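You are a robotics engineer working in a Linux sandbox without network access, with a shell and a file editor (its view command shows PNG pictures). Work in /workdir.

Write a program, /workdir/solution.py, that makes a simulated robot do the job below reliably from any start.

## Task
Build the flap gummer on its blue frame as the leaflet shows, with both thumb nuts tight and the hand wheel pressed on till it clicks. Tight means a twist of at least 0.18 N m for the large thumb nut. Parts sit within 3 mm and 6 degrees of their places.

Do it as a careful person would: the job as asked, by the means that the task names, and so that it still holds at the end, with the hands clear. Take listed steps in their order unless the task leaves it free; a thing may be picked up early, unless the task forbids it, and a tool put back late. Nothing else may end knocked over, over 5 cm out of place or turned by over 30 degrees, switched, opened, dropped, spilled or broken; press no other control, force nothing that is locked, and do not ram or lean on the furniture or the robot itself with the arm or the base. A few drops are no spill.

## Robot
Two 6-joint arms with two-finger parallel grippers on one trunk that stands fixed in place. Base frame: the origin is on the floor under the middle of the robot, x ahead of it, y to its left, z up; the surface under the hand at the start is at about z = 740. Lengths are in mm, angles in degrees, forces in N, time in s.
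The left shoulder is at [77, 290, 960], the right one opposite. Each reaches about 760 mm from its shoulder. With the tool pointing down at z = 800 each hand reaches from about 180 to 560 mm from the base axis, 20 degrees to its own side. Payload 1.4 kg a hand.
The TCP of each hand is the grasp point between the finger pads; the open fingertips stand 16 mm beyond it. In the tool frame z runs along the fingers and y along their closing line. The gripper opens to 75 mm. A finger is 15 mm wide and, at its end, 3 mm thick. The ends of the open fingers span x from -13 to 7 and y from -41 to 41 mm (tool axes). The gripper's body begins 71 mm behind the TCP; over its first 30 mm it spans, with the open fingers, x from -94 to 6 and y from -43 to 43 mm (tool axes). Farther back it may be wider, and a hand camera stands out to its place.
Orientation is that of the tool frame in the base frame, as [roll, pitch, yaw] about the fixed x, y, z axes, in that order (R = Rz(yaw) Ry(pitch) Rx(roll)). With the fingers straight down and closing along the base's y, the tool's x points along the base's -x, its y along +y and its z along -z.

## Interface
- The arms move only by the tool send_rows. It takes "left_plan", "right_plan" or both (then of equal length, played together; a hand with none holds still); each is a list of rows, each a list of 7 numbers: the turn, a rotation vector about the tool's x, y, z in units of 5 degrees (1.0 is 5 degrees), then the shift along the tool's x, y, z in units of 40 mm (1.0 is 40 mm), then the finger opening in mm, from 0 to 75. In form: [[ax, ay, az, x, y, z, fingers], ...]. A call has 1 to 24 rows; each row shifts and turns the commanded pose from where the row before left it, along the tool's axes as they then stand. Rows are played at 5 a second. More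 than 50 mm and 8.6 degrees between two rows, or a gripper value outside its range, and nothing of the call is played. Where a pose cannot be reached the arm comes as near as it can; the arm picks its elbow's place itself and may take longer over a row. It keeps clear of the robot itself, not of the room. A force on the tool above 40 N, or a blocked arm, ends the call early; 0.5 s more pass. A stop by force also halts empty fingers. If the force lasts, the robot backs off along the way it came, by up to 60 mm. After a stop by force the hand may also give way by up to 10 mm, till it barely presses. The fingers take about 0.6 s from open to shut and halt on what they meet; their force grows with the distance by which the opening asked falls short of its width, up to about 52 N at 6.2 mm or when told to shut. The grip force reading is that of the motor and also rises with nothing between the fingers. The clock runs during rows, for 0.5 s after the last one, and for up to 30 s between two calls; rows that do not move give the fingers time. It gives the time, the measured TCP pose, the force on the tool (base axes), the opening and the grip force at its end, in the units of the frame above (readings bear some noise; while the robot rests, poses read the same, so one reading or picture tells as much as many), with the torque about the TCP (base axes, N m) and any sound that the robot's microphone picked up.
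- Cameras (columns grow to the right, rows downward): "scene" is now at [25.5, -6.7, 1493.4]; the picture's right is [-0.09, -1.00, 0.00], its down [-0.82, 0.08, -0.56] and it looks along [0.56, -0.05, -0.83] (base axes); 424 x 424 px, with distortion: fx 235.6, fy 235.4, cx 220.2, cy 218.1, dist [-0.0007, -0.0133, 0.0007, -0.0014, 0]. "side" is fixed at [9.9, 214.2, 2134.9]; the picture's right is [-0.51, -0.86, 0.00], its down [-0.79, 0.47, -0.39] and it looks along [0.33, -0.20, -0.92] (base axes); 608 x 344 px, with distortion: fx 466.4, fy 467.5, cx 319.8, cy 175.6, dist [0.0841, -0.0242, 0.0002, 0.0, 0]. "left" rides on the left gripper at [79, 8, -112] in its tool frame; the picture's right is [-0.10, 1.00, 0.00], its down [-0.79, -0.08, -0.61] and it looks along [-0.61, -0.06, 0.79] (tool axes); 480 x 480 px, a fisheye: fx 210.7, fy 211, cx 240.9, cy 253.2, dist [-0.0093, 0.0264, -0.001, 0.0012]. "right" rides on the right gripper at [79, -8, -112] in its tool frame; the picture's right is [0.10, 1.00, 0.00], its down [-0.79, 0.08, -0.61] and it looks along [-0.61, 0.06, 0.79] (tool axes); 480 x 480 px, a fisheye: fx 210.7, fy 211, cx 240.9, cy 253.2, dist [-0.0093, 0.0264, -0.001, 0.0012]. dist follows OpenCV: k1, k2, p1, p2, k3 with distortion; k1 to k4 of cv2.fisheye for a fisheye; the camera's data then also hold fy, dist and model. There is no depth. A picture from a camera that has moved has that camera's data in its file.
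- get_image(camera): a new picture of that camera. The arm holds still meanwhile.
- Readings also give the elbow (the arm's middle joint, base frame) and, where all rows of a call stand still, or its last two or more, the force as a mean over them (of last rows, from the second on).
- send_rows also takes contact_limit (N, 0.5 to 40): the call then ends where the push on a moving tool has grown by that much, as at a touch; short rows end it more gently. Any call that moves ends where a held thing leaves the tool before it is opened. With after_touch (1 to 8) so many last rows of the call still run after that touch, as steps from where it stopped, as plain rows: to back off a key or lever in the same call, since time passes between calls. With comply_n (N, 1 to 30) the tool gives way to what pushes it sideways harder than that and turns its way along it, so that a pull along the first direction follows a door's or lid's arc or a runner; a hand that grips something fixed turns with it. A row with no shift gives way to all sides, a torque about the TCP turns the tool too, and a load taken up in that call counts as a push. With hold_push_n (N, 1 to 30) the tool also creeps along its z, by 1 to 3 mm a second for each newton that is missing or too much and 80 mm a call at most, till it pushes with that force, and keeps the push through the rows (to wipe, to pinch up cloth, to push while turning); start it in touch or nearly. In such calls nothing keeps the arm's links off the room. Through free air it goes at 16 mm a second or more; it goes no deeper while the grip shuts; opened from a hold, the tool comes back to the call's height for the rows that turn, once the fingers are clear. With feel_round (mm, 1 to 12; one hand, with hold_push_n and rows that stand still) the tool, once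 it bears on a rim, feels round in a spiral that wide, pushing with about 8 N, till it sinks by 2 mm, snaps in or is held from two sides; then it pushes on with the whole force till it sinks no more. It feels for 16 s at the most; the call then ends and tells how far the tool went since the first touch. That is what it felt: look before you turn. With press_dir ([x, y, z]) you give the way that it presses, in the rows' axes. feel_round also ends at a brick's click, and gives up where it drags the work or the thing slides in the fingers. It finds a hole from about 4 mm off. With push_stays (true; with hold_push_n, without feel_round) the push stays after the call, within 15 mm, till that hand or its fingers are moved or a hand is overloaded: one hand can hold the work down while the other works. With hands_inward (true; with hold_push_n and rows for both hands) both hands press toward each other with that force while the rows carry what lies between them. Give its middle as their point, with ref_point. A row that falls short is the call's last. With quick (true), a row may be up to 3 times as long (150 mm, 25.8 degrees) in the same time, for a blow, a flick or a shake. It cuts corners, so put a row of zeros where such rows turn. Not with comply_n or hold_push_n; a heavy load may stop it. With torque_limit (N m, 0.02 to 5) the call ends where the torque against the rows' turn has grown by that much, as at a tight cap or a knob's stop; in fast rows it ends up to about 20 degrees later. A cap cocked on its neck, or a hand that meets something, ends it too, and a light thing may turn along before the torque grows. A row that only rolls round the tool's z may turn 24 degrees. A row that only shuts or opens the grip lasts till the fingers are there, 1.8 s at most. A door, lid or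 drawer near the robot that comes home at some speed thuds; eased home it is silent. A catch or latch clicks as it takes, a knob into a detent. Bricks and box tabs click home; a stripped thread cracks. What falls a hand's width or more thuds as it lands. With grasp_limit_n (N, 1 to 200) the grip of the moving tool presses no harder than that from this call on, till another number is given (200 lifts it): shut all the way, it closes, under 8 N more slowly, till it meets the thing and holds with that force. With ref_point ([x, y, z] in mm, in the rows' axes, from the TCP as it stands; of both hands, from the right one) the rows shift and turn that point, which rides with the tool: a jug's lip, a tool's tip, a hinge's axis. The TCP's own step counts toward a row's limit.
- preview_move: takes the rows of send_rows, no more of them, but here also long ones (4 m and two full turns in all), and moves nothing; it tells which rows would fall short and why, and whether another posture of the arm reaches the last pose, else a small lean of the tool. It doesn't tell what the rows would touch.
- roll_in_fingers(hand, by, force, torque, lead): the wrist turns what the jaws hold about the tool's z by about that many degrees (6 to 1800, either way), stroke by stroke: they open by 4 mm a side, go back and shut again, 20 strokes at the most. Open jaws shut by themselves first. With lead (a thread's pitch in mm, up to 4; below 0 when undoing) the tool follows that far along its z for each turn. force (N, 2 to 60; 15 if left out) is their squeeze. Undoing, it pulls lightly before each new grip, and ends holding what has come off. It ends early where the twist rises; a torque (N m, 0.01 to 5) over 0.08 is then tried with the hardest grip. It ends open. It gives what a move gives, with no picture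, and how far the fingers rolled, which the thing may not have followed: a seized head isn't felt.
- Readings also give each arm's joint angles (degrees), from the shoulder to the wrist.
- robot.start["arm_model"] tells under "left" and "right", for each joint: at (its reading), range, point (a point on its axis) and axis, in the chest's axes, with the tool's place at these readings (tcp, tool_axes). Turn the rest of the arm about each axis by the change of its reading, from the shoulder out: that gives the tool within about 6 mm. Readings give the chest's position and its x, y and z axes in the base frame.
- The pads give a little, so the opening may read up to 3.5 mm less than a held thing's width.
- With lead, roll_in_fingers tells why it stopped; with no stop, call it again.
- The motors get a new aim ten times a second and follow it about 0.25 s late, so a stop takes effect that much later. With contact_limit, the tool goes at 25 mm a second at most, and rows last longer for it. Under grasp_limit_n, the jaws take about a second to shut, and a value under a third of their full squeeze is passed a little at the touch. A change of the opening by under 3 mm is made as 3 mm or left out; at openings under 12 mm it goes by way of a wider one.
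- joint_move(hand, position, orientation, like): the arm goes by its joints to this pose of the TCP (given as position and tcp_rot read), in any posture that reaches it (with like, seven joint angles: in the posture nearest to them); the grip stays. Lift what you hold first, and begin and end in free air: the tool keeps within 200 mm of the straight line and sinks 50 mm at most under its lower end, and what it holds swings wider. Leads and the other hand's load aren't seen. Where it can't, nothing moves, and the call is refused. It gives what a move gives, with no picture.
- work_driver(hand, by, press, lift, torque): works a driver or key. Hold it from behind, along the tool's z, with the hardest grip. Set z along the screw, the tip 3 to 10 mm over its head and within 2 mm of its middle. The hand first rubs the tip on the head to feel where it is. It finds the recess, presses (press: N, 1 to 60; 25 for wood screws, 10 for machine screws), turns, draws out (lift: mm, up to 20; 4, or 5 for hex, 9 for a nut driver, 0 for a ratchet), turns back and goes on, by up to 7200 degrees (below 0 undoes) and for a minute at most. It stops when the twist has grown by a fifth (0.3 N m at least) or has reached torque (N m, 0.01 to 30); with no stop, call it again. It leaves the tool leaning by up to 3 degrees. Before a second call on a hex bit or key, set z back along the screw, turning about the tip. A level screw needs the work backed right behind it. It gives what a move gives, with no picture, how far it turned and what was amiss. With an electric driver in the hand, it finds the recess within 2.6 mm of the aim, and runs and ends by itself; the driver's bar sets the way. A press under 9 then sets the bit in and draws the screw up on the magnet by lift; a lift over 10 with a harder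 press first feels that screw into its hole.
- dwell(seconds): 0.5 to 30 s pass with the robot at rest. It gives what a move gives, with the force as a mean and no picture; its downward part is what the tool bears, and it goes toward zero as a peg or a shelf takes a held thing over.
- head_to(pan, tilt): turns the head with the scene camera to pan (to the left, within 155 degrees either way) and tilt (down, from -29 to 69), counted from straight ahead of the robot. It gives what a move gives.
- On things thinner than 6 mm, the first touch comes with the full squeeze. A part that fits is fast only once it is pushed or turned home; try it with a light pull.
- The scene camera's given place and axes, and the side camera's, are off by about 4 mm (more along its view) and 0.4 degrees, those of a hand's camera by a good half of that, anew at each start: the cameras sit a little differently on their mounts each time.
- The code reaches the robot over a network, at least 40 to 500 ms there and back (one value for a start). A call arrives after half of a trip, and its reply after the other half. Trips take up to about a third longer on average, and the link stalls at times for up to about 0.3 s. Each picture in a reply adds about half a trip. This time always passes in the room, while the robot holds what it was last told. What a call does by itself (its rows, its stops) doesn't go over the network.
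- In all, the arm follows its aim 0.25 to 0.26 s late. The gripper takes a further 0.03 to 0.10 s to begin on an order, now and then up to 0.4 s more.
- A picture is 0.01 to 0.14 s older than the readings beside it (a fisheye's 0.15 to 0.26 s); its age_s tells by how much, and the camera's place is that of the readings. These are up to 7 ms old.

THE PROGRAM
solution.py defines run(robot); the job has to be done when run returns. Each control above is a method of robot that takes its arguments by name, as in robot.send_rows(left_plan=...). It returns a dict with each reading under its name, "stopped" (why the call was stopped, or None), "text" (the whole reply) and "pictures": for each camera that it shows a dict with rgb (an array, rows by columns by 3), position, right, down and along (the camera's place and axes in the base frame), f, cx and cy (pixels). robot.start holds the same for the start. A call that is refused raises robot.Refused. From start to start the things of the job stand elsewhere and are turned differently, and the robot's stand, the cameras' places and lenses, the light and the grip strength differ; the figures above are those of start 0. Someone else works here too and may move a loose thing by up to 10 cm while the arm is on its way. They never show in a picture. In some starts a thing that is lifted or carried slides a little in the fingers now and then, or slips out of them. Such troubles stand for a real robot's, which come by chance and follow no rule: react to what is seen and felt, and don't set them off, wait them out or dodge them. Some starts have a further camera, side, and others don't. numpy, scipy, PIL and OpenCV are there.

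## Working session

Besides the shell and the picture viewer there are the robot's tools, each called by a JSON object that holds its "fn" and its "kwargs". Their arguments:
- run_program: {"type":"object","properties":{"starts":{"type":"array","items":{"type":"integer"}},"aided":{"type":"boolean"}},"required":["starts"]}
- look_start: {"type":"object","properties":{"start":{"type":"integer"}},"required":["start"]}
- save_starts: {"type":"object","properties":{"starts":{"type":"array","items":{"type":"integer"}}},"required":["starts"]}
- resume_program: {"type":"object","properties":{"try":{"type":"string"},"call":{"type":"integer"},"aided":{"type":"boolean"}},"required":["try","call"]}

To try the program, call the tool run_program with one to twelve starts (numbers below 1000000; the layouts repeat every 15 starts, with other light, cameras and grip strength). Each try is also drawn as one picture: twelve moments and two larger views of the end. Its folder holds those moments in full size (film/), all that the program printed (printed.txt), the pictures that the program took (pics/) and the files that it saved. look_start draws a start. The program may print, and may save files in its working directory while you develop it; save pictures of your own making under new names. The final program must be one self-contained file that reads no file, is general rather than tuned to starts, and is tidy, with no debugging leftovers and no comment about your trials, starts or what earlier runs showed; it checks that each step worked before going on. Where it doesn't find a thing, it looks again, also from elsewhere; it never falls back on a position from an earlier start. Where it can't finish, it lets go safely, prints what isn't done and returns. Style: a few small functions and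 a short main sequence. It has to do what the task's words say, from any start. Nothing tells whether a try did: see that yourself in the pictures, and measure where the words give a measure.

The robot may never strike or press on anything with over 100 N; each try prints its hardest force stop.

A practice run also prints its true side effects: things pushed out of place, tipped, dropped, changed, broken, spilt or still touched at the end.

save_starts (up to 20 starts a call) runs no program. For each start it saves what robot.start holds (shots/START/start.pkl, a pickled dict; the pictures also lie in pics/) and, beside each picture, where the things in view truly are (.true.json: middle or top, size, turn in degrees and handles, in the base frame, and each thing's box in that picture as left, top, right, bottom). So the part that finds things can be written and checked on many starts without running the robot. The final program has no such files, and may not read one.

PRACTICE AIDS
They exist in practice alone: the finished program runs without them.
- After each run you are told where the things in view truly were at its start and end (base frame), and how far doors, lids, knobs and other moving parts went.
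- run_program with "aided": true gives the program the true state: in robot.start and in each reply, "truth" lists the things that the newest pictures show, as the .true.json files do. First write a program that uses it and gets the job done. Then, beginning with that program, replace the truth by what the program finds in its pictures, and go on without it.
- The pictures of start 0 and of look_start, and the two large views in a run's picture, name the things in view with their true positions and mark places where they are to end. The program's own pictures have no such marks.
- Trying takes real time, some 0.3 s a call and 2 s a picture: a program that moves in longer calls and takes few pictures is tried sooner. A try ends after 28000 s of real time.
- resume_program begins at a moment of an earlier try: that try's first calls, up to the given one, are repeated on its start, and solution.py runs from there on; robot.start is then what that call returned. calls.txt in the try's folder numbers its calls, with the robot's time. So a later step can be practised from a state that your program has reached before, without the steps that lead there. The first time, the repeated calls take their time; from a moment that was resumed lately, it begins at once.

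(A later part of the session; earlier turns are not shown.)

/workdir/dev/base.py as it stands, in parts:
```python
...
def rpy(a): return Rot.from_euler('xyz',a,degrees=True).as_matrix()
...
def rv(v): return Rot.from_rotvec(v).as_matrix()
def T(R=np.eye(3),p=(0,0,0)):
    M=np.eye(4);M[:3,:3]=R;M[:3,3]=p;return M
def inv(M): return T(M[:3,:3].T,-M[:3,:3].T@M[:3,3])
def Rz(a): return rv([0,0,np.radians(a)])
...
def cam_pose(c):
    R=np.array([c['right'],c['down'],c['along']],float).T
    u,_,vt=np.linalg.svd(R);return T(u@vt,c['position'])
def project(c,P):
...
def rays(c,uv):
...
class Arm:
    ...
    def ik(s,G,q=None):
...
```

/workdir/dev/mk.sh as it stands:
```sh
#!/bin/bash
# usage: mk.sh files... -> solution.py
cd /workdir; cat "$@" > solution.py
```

View /workdir/v/a.png

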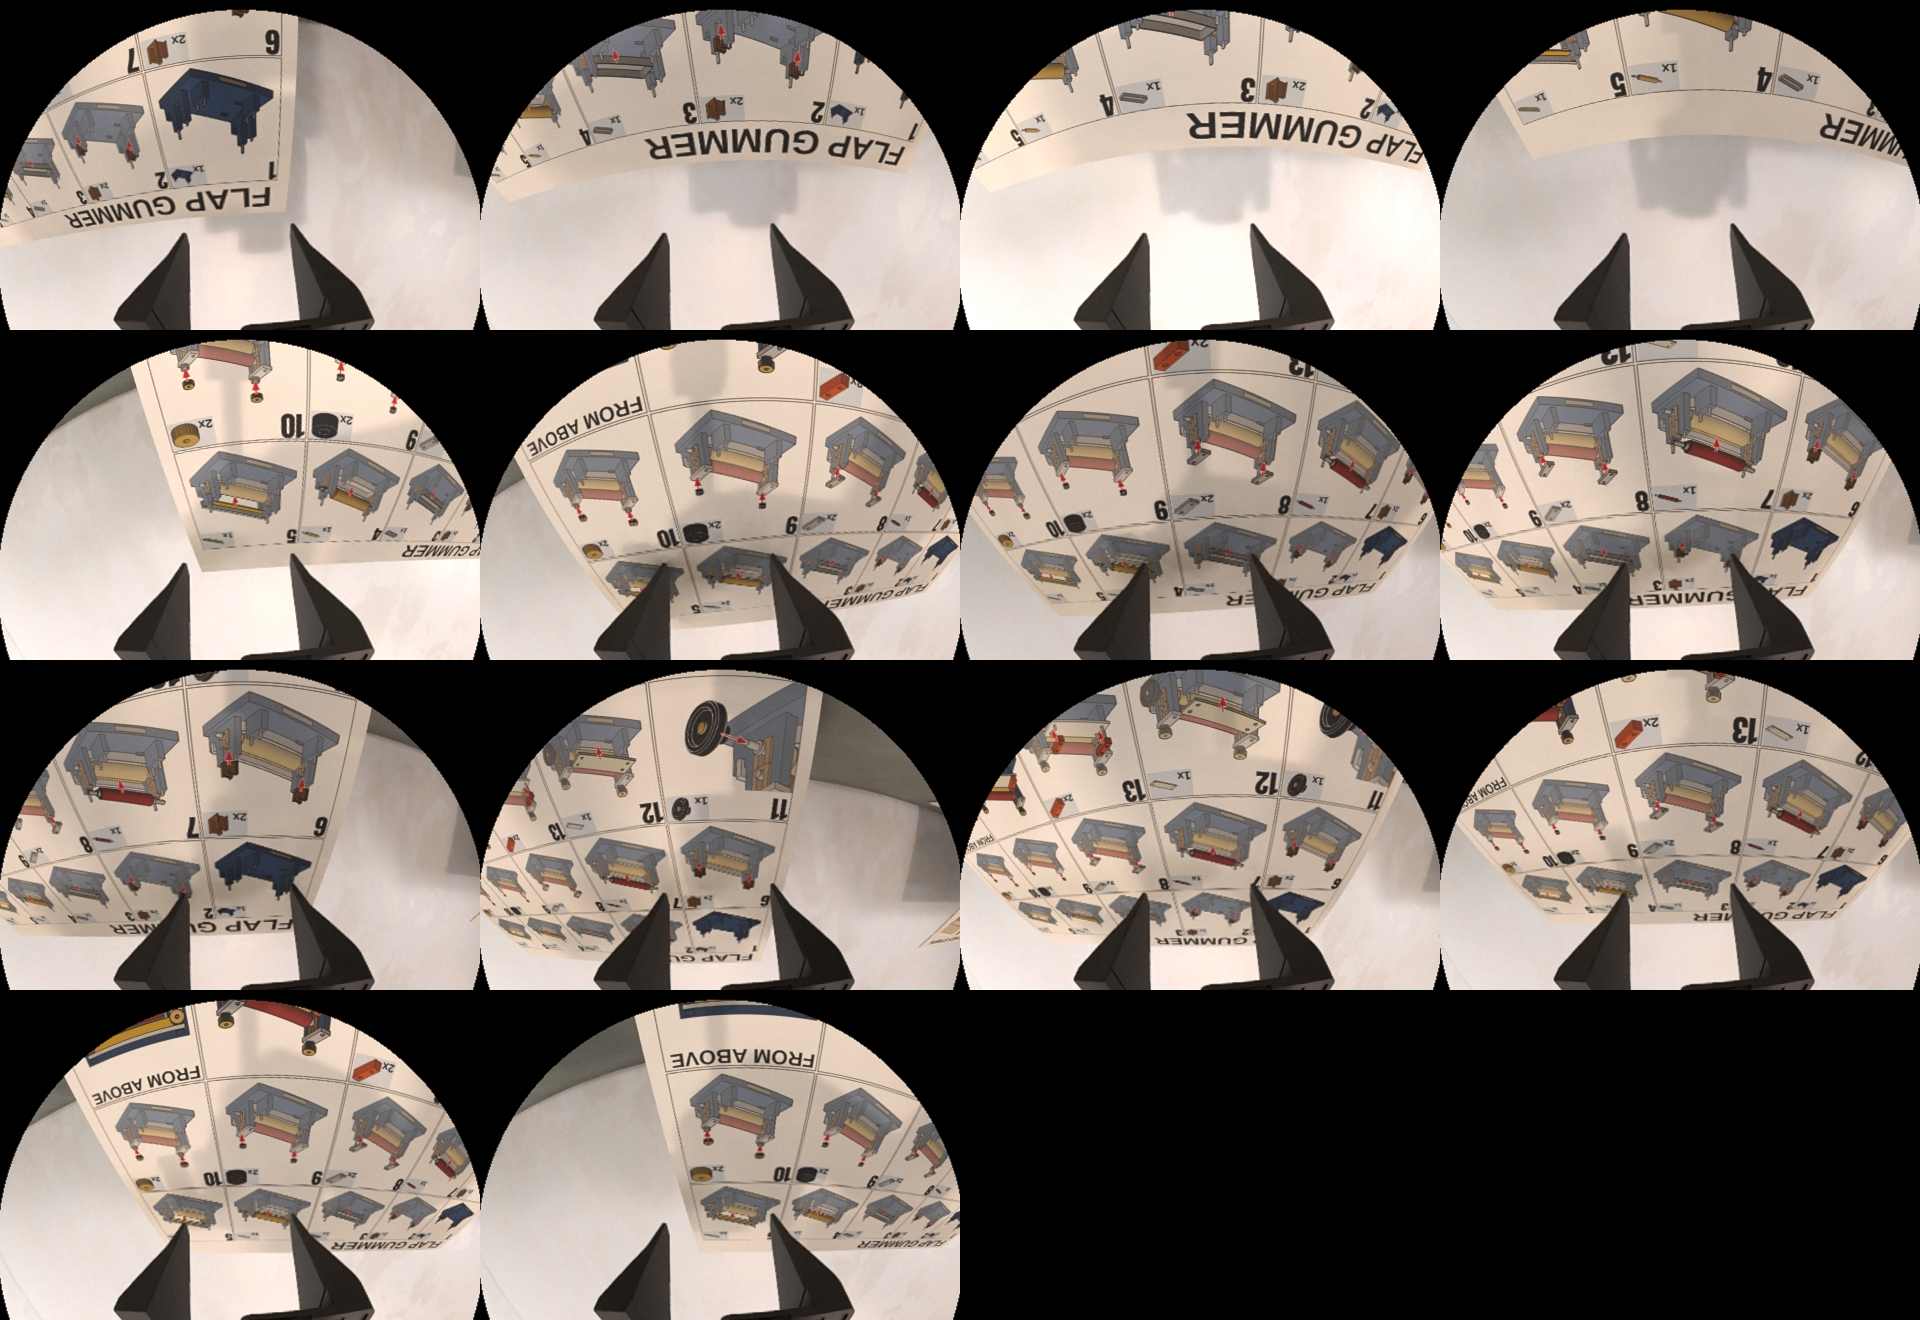

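```bash
cd /workdir; cat > dev/tools.py <<'E'
import sys;sys.path.insert(0,'/workdir/dev')
from base import *
import glob
def load(f):
    c=json.load(open(f[:-4]+'.json'));c['rgb']=cv2.imread(f)[...,::-1].copy();return c
def save(f,im): cv2.imwrite(f,np.ascontiguousarray(im[...,::-1]))
def grid(ims,n):
    h=max(i.shape[0] for i in ims);w=max(i.shape[1] for i in ims)
    W=np.zeros((h*((len(ims)+n-1)//n),w*n,3),np.uint8)
    for k,i in enumerate(ims): W[k//n*h:k//n*h+i.shape[0],k%n*w:k%n*w+i.shape[1]]=i
    return W
def pin(c,uv,f=900,size=(600,600),flip=True):
    z=rays(c,uv)[0];x=np.cross([0,1,0],z);x/=np.linalg.norm(x);R=np.array([x,np.cross(z,x),z]).T
    if flip:R=R@Rz(180)
    X,Y=np.meshgrid(np.arange(size[0])-size[0]/2,np.arange(size[1])-size[1]/2)
    m=project(c,np.stack([X.ravel(),Y.ravel(),np.full(X.size,f)],-1)@R.T).astype(np.float32).reshape(size[1],size[0],2)
    return cv2.remap(c['rgb'],m[...,0],m[...,1],cv2.INTER_CUBIC)
E
cat > /tmp/t.py <<'E'
from tools import *
fs=sorted(glob.glob('/workdir/runs/003_start9/pics/*left.png'))[1:]
A=np.array([412,724,740.]);B=np.array([702,420,740.]);u=(B-A)/420;h=np.array([-0.724,-0.69,0]);up=-h*0.49+np.array([0,0,.872])
def rect(c,uv):
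    M=cam_pose(c);n=np.cross(u,up);d=M[:3,:3]@rays(c,uv)[0];P=M[:3,3]+d*((A-M[:3,3])@n/(d@n))
    X,Y=np.meshgrid(np.arange(630)-315,np.arange(560)-280)
    Q=P+np.outer(X.ravel()/8,u)-np.outer(Y.ravel()/8,up)
    m=project(c,(Q-M[:3,3])@M[:3,:3]).astype(np.float32).reshape(560,630,2)
    return cv2.remap(c['rgb'],m[...,0],m[...,1],cv2.INTER_CUBIC)
L=[(0,(215,110)),(0,(105,135)),(1,(140,50)),(4,(350,150)),(4,(243,155)),(8,(270,80)),(7,(280,90)),(6,(275,92)),(5,(255,128)),(13,(262,122)),(9,(260,70)),(10,(265,45))]
ims=[rect(load(fs[i]),uv) for i,uv in L]
save('/workdir/v/a.png',grid(ims[:6],3));save('/workdir/v/b.png',grid(ims[6:],3))
E
PYTHONPATH=dev python3 /tmp/t.py
```

```text
Traceback (most recent call last):
  File "/tmp/t.py", line 1, in <module>
    from tools import *
  File "/workdir/dev/tools.py", line 2, in <module>
    from base import *
  File "/workdir/dev/base.py", line 1, in <module>
    import numpy as np, cv2, json, pickle
ModuleNotFoundError: No module named 'cv2'
```

View /workdir/v/a.png

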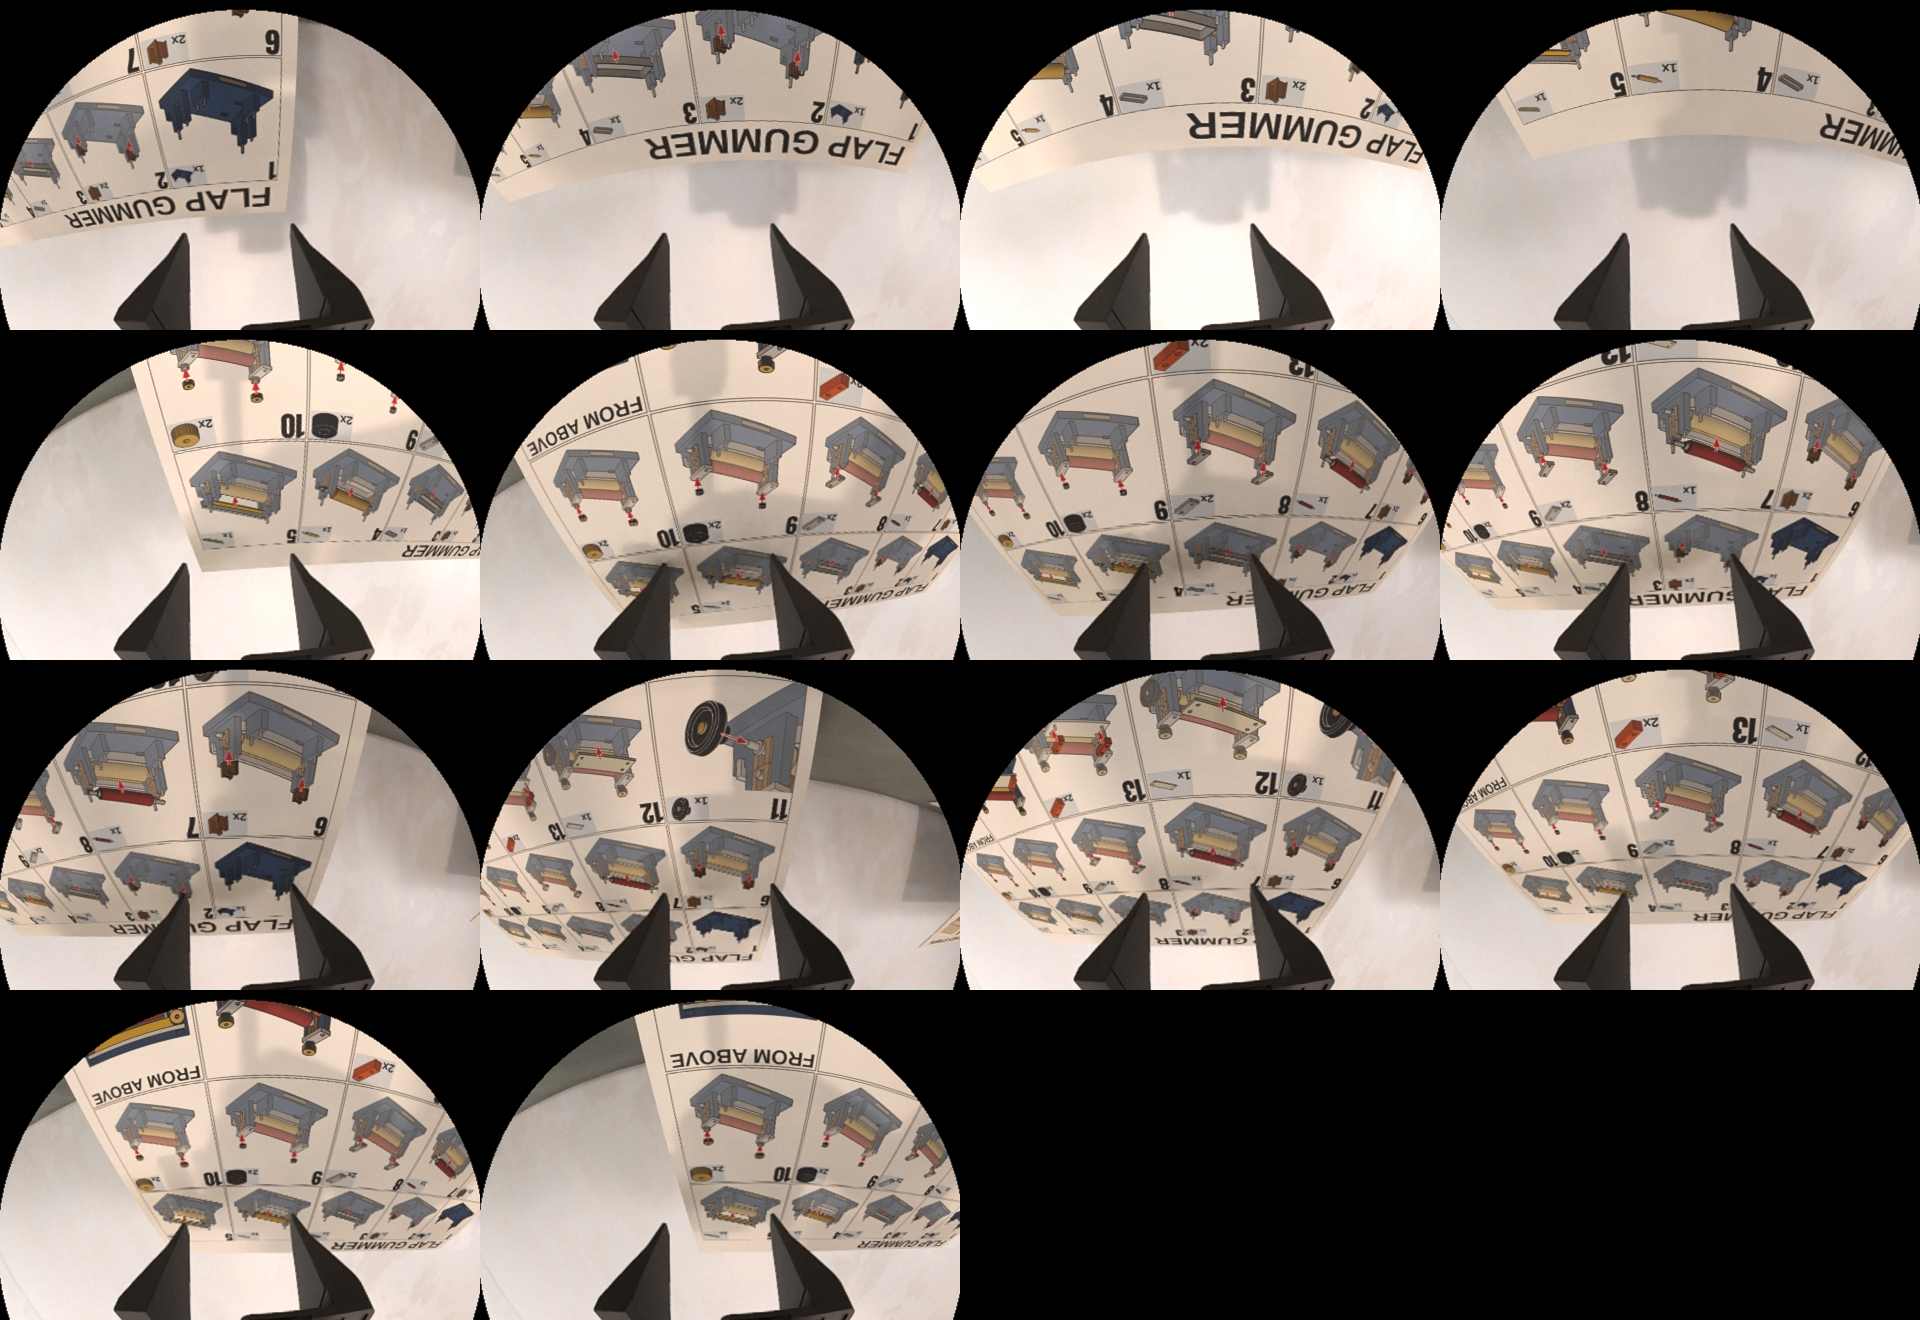

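View /workdir/v/b.png

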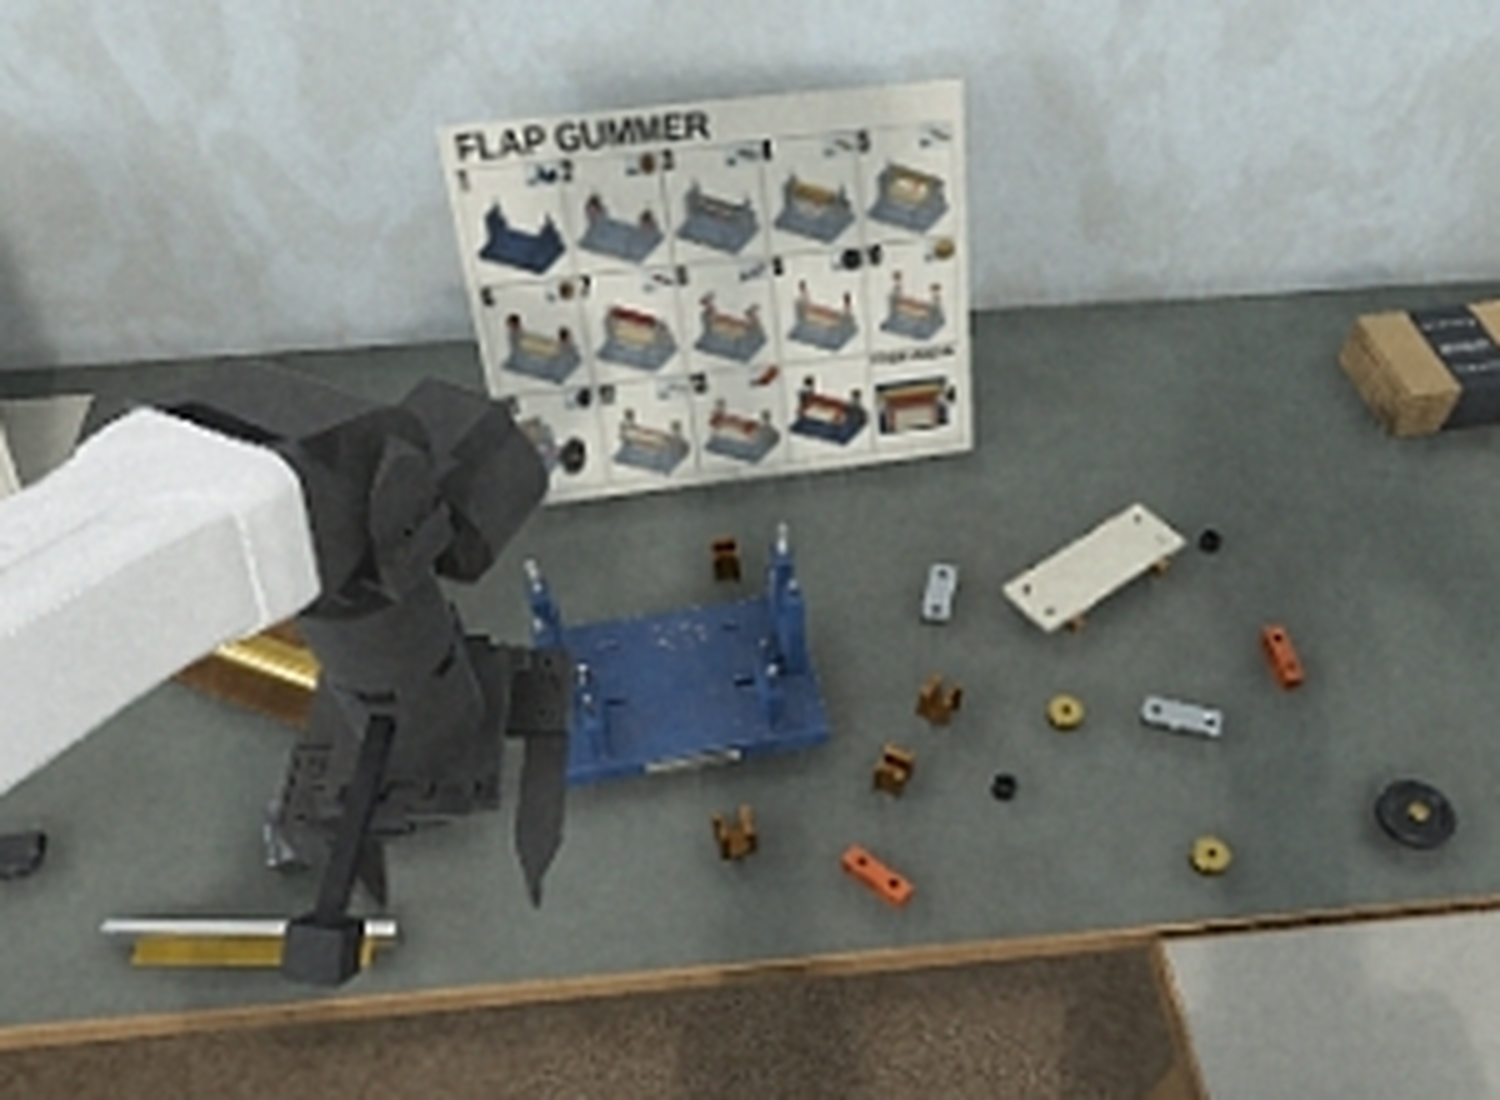

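```bash
cd /workdir; echo $PYTHONPATH; cat > py <<'E'
#!/bin/bash
PYTHONPATH=$PYTHONPATH:/workdir/dev exec python3 "$@"
E
chmod +x py; ./py /tmp/t.py && echo ok
```

```text
ok
```

View /workdir/v/a.png

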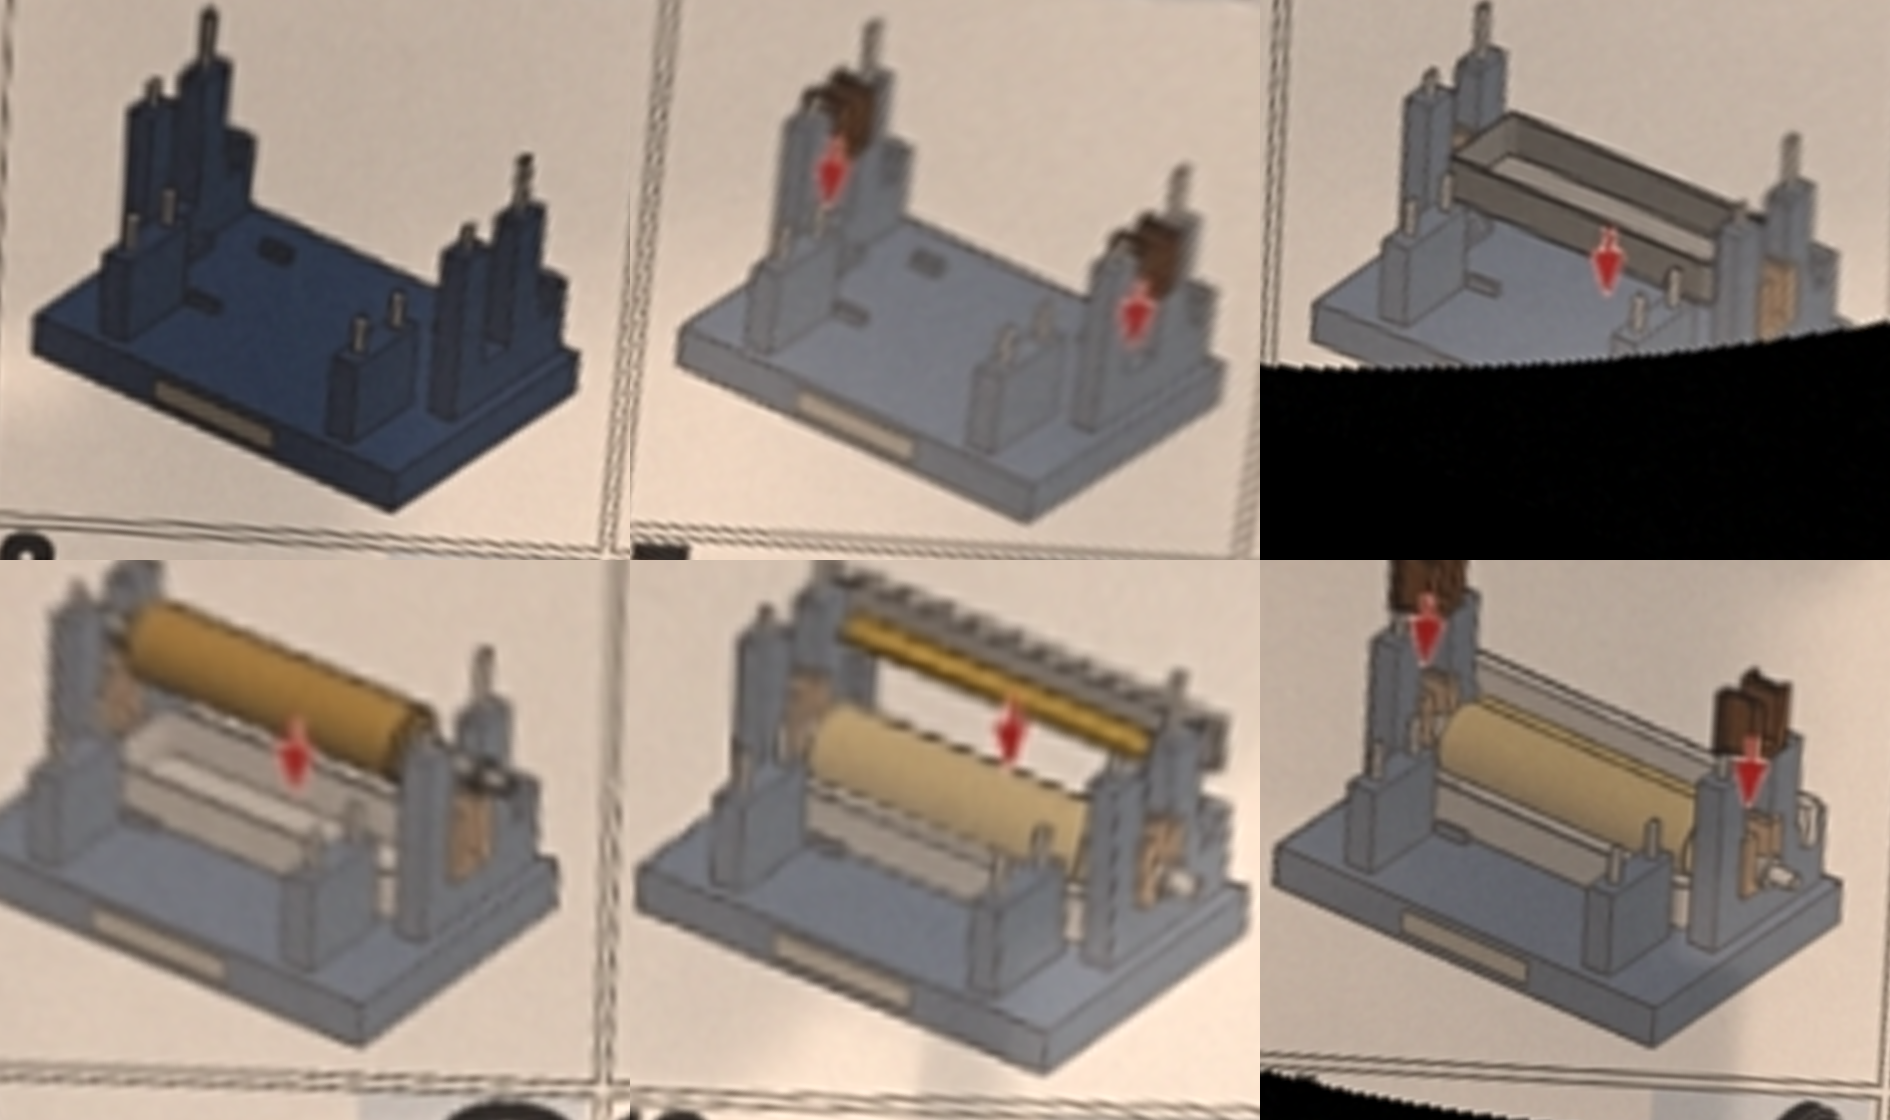

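View /workdir/v/b.png

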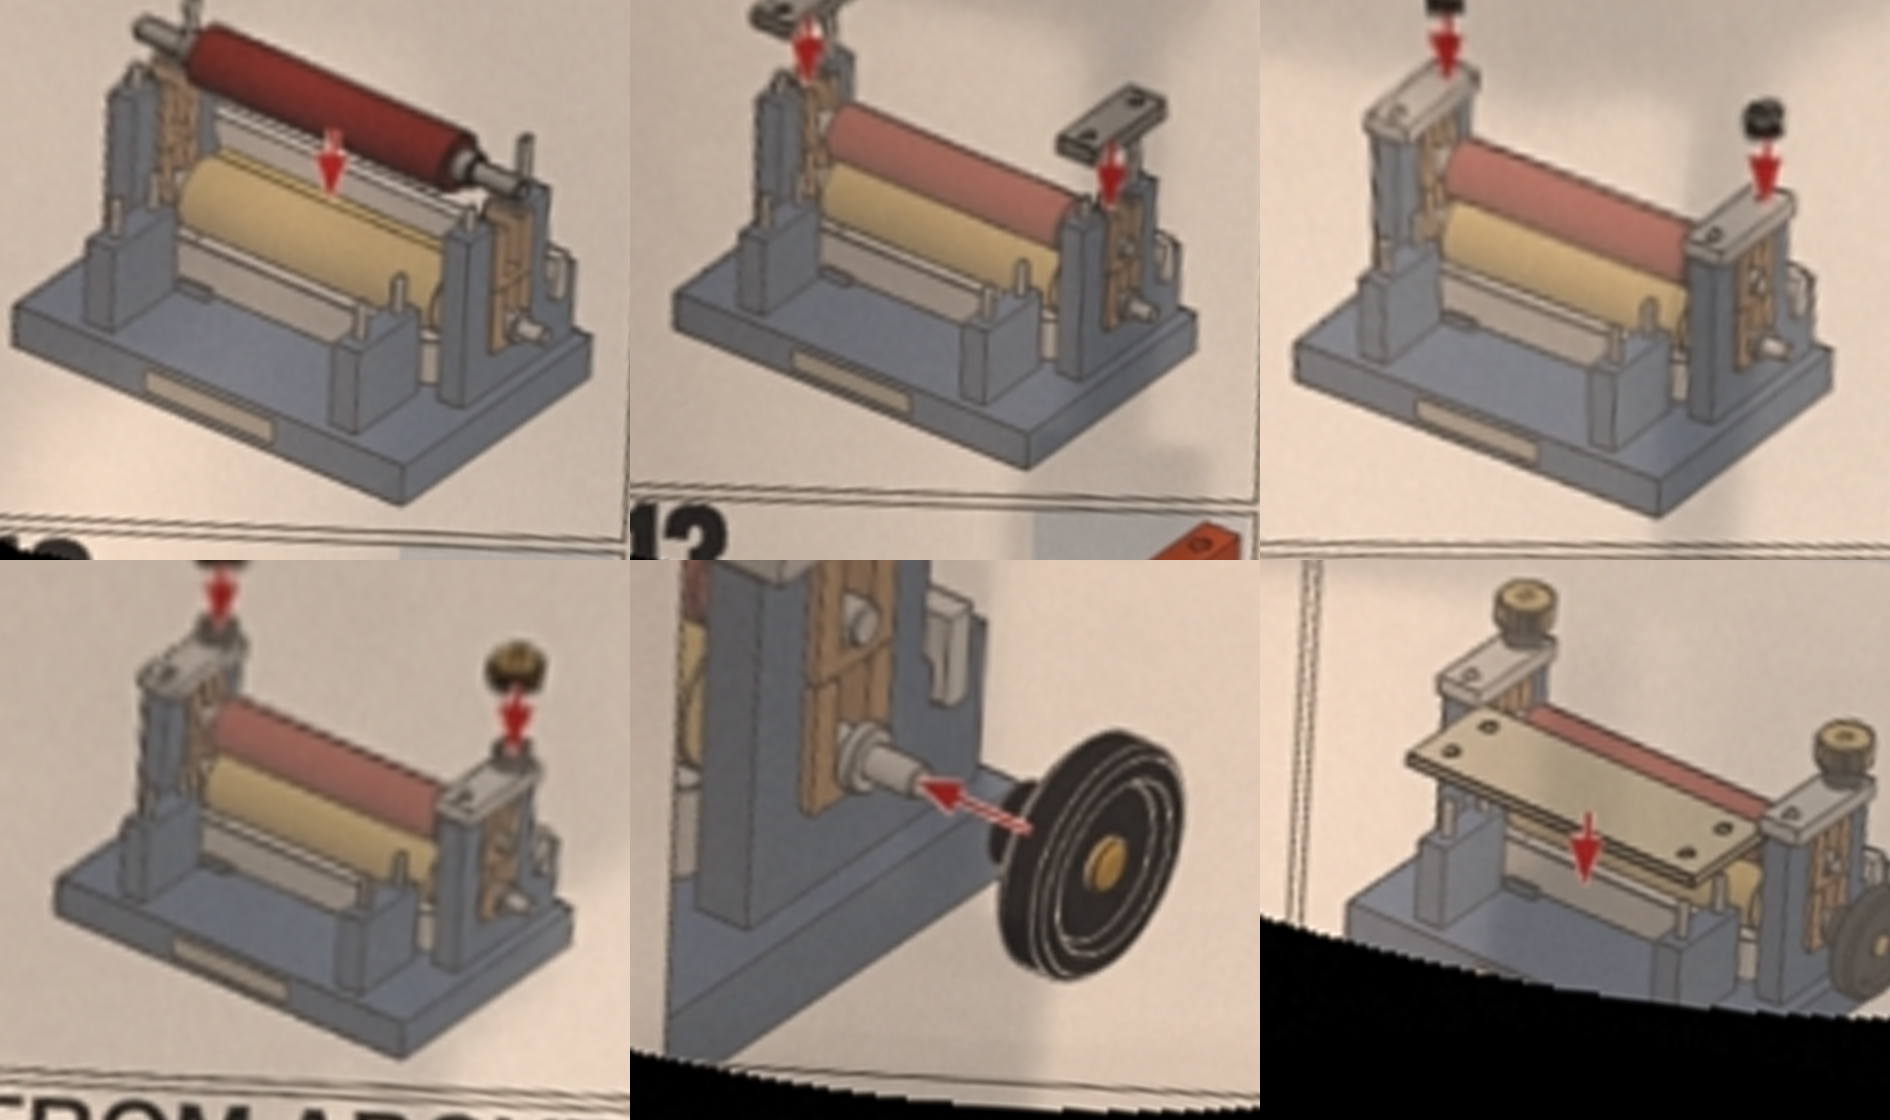

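```bash
cd /workdir
cat > dev/e2.py <<'E'
import sys;sys.path.insert(0,'/workdir/dev')
from base import *
import time
def pose(r,h): return T(rpy(r[h+'_tcp_rot']),r[h+'_position'])
def rows_to(A,B,w,step=25,ang=5):
    D=inv(A)@B;v=Rot.from_matrix(D[:3,:3]).as_rotvec()
    n=int(max(1,np.ceil(np.linalg.norm(D[:3,3])/step),np.ceil(np.degrees(np.linalg.norm(v))/ang)))
    return [list(np.degrees(v)/n/5)+list(rv(v*i/n).T@D[:3,3]/n/40)+[w] for i in range(n)]
def run(robot):
    np.set_printoptions(precision=2,suppress=True,linewidth=200)
    h='left';a=Arm(robot.start,h);C=pose(robot.start,h);t0=time.time()
    def show(tag,r):
        q=np.array(r[h+'_joint angles'])[[0,1,3,4,5,6]];qc,_=a.ik(C,q);M=pose(r,h)
        print(tag,r['time'],'dp',M[:3,3]-C[:3,3],'dr',np.degrees(Rot.from_matrix(M[:3,:3]@C[:3,:3].T).as_rotvec()),'dq',q-qc,'F',r[h+'_force'],r['stopped'] or '')
    def go(B,tag,**k):
        nonlocal C
        r=robot.send_rows(left_plan=rows_to(C,B,75,**k));C=B;show(tag,r);return r
    D=rpy([180,0,180])
    go(T(D,[420,250,900]),'go')
    for i in range(2): show('dwell',robot.dwell(seconds=1))
    for i in range(2): go(C,'zero')
    for ax in range(3):
        for s in (1,-1):
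            for i in range(6):
                B=C.copy();B[ax,3]+=2*s;go(B,f'ax{ax} {s}')
    G=C.copy()
    for k in range(3):
        go(T(D,G[:3,3]+np.random.uniform(-40,40,3)),'away');go(G,'back')
        for i in range(6):
            M=pose(robot.dwell(seconds=.5),h);go(G@inv(M)@C,'corr');M=pose(robot.dwell(seconds=.5),h);print('     err',M[:3,3]-G[:3,3],np.degrees(Rot.from_matrix(M[:3,:3]@G[:3,:3].T).as_rotvec()))
    print(time.time()-t0)
    print(robot.preview_move(left_plan=[[0,0,0,-10,0,0,75]])['text'])
E
cp dev/e2.py solution.py
```

```text
(no output)
```

{"fn": "run_program", "kwargs": {"starts": [3]}}

```text
start 3: the program ran to its end; ended at 136 s after 102 calls; force stops 0; side effects: none; picture: runs/004_start3/film.png
truly, at the start (base frame, mm): gummer frame middle [546.0, -4.0, 809.0], turned 13.0 degrees; bearing block middle [349.0, 77.0, 756.0], turned 25.0 degrees; bearing block middle [267.0, 110.0, 756.0], turned -62.0 degrees; bearing block middle [475.0, 140.0, 756.0], turned -151.0 degrees; bearing block middle [326.0, -356.0, 756.0], turned -77.0 degrees; brass gumming roller middle [521.0, 294.0, 766.0], turned -179.0 degrees; red pressure roller middle [601.0, 304.0, 766.0], turned -179.0 degrees; paste trough middle [405.0, 297.0, 751.0], turned -88.0 degrees; wiper bar middle [316.0, 328.0, 751.0], turned -76.0 degrees; feed table middle [595.0, -345.0, 757.0], turned -97.0 degrees; guide fence middle [532.0, -463.0, 748.0], turned -6.0 degrees; cap plate middle [297.0, -7.0, 744.0], turned 32.0 degrees; rubber buffer middle [546.0, -215.0, 745.0], turned 132.0 degrees; guide fence middle [388.0, -497.0, 748.0], turned -162.0 degrees; cap plate middle [471.0, -255.0, 744.0], turned -160.0 degrees; rubber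 buffer middle [468.0, -366.0, 745.0], turned 134.0 degrees
truly, at the end (base frame, mm): gummer frame middle [546.0, -4.0, 809.0], turned 13.0 degrees; bearing block middle [349.0, 77.0, 756.0], turned 25.0 degrees; bearing block middle [267.0, 110.0, 756.0], turned -62.0 degrees; bearing block middle [475.0, 140.0, 756.0], turned -151.0 degrees; bearing block middle [326.0, -356.0, 756.0], turned -77.0 degrees; brass gumming roller middle [521.0, 294.0, 766.0], turned -179.0 degrees; red pressure roller middle [601.0, 304.0, 766.0], turned -179.0 degrees; paste trough middle [405.0, 297.0, 751.0], turned -88.0 degrees; wiper bar middle [316.0, 328.0, 751.0], turned -76.0 degrees; feed table middle [595.0, -345.0, 757.0], turned -97.0 degrees; guide fence middle [532.0, -463.0, 748.0], turned -6.0 degrees; cap plate middle [297.0, -7.0, 744.0], turned 32.0 degrees; rubber buffer middle [546.0, -215.0, 745.0], turned 132.0 degrees; guide fence middle [388.0, -497.0, 748.0], turned -162.0 degrees; cap plate middle [471.0, -255.0, 744.0], turned -160.0 degrees; rubber buffer middle [468.0, -366.0, 745.0], turned 134.0 degrees
1 dp [ 5.8  -2.06  4.62] dr [-0.29 -3.    0.19] dq [ 0.23 -1.76  1.4  -2.63  0.1   0.33] F [-6.3, 1.9, -1.1] 
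back 82.5 dp [-6.8  1.1 -6.1] dr [ 0.4   3.   -0.01] dq [-0.05  1.8  -0.65  1.96  0.1   0.05] F [5.2, -0.7, 0.8] 
corr 85.2 dp [-2.25  0.76 -5.98] dr [ 0.4  2.1 -0. ] dq [-0.04  1.86 -1.08  1.35  0.15  0.05] F [6.1, -1.4, 1.2] 
     err [0.3 0.4 1.5] [ 0.1 -0.1  0. ]
corr 89.3 dp [-2.66  0.95 -6.38] dr [ 0.5   1.9  -0.01] dq [ 0.05  1.55 -0.68  1.06  0.26  0.04] F [6.3, 0.0, -0.2] 
     err [-0.6  0.1 -1. ] [0.1 0.  0. ]
corr 93.5 dp [-3.56  0.94 -7.68] dr [ 0.6   1.9  -0.01] dq [ 0.09  1.44 -0.07  0.59  0.36  0.07] F [3.6, 0.7, -1.0] 
     err [-0.8  0.1 -0.9] [0.1 0.  0. ]
corr 97.7 dp [-4.46  1.23 -8.29] dr [ 0.6   1.9  -0.01] dq [0.03 1.2  0.33 0.44 0.46 0.11] F [0.5, -0.7, -1.4] 
     err [-0.8  0.4 -0.6] [-0.   0.   0.1]
corr 101.9 dp [-4.87  1.33 -8.38] dr [0.6  1.7  0.09] dq [0.08 0.93 0.81 0.02 0.38 0.16] F [1.1, 0.3, -0.7] 
     err [-0.6  0.  -0.3] [ 0.  -0.1  0. ]
corr 106.0 dp [-5.6   1.73 -8.26] dr [0.6  1.5  0.19] dq [-0.    0.62  1.31 -0.26  0.4   0.18] F [-1.4, 0.1, -2.2] 
     err [-0.7  0.4  0.2] [ 0.  -0.1  0.1]
away 108.8 dp [-0.77 -2.56  0.64] dr [-0.1 -1.   0.2] dq [ 0.31 -1.13  1.57 -1.43 -0.    0.51] F [-5.6, 0.4, -2.2] 
back 110.2 dp [ 0.8 -0.3 -9.3] dr [ 0.2  1.3 -0. ] dq [ 0.05  1.9  -0.65 -0.04 -0.    0.05] F [5.2, -0.4, 0.3] 
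corr 112.9 dp [ 1.58 -0.03 -8.19] dr [0.2 1.1 0.1] dq [ 0.01  1.77 -0.67  0.02  0.05  0.1 ] F [4.0, -0.6, 0.3] 
     err [1.  0.3 0.7] [ 0.  -0.2  0.1]
corr 117.2 dp [-0.05  0.17 -8.69] dr [0.3 1.3 0.1] dq [-0.06  1.62 -0.17 -0.12  0.08  0.13] F [5.0, -0.2, -0.2] 
     err [-1.7  0.1 -0.7] [ 0.1  0.3 -0. ]
corr 121.4 dp [-2.1   0.75 -9.2 ] dr [0.3 1.6 0.2] dq [-0.02  1.47  0.11  0.05  0.14  0.17] F [0.7, -0.5, -0.8] 
     err [-1.7  0.6 -0.5] [-0.   0.3  0.1]
corr 125.5 dp [-3.55  1.26 -9.31] dr [0.3 1.9 0.3] dq [-0.1   1.4   0.35  0.18  0.1   0.19] F [0.6, -0.1, -0.2] 
     err [-1.8  0.8  0. ] [-0.   0.3  0.1]
corr 129.6 dp [-4.62  1.16 -8.62] dr [0.4 1.9 0.2] dq [-0.01  1.19  0.57  0.27  0.18  0.19] F [1.1, 0.5, -0.8] 
     err [-1.  -0.5  0.4] [ 0.1  0.1 -0.1]
corr 133.7 dp [-5.02  0.94 -7.72] dr [0.4 1.8 0.2] dq [0.03 0.89 0.65 0.2  0.18 0.23] F [2.0, -1.0, -0.5] 
     err [-0.5  0.1  0.4] [-0.  -0.1  0. ]
109.49970579147339
left hand would fall short: row 1 (row 1: joint 4 at its end (1 is at the shoulder); short by 310.0 mm and 0.0 degrees; no clear posture reaches the last pose from here)
```

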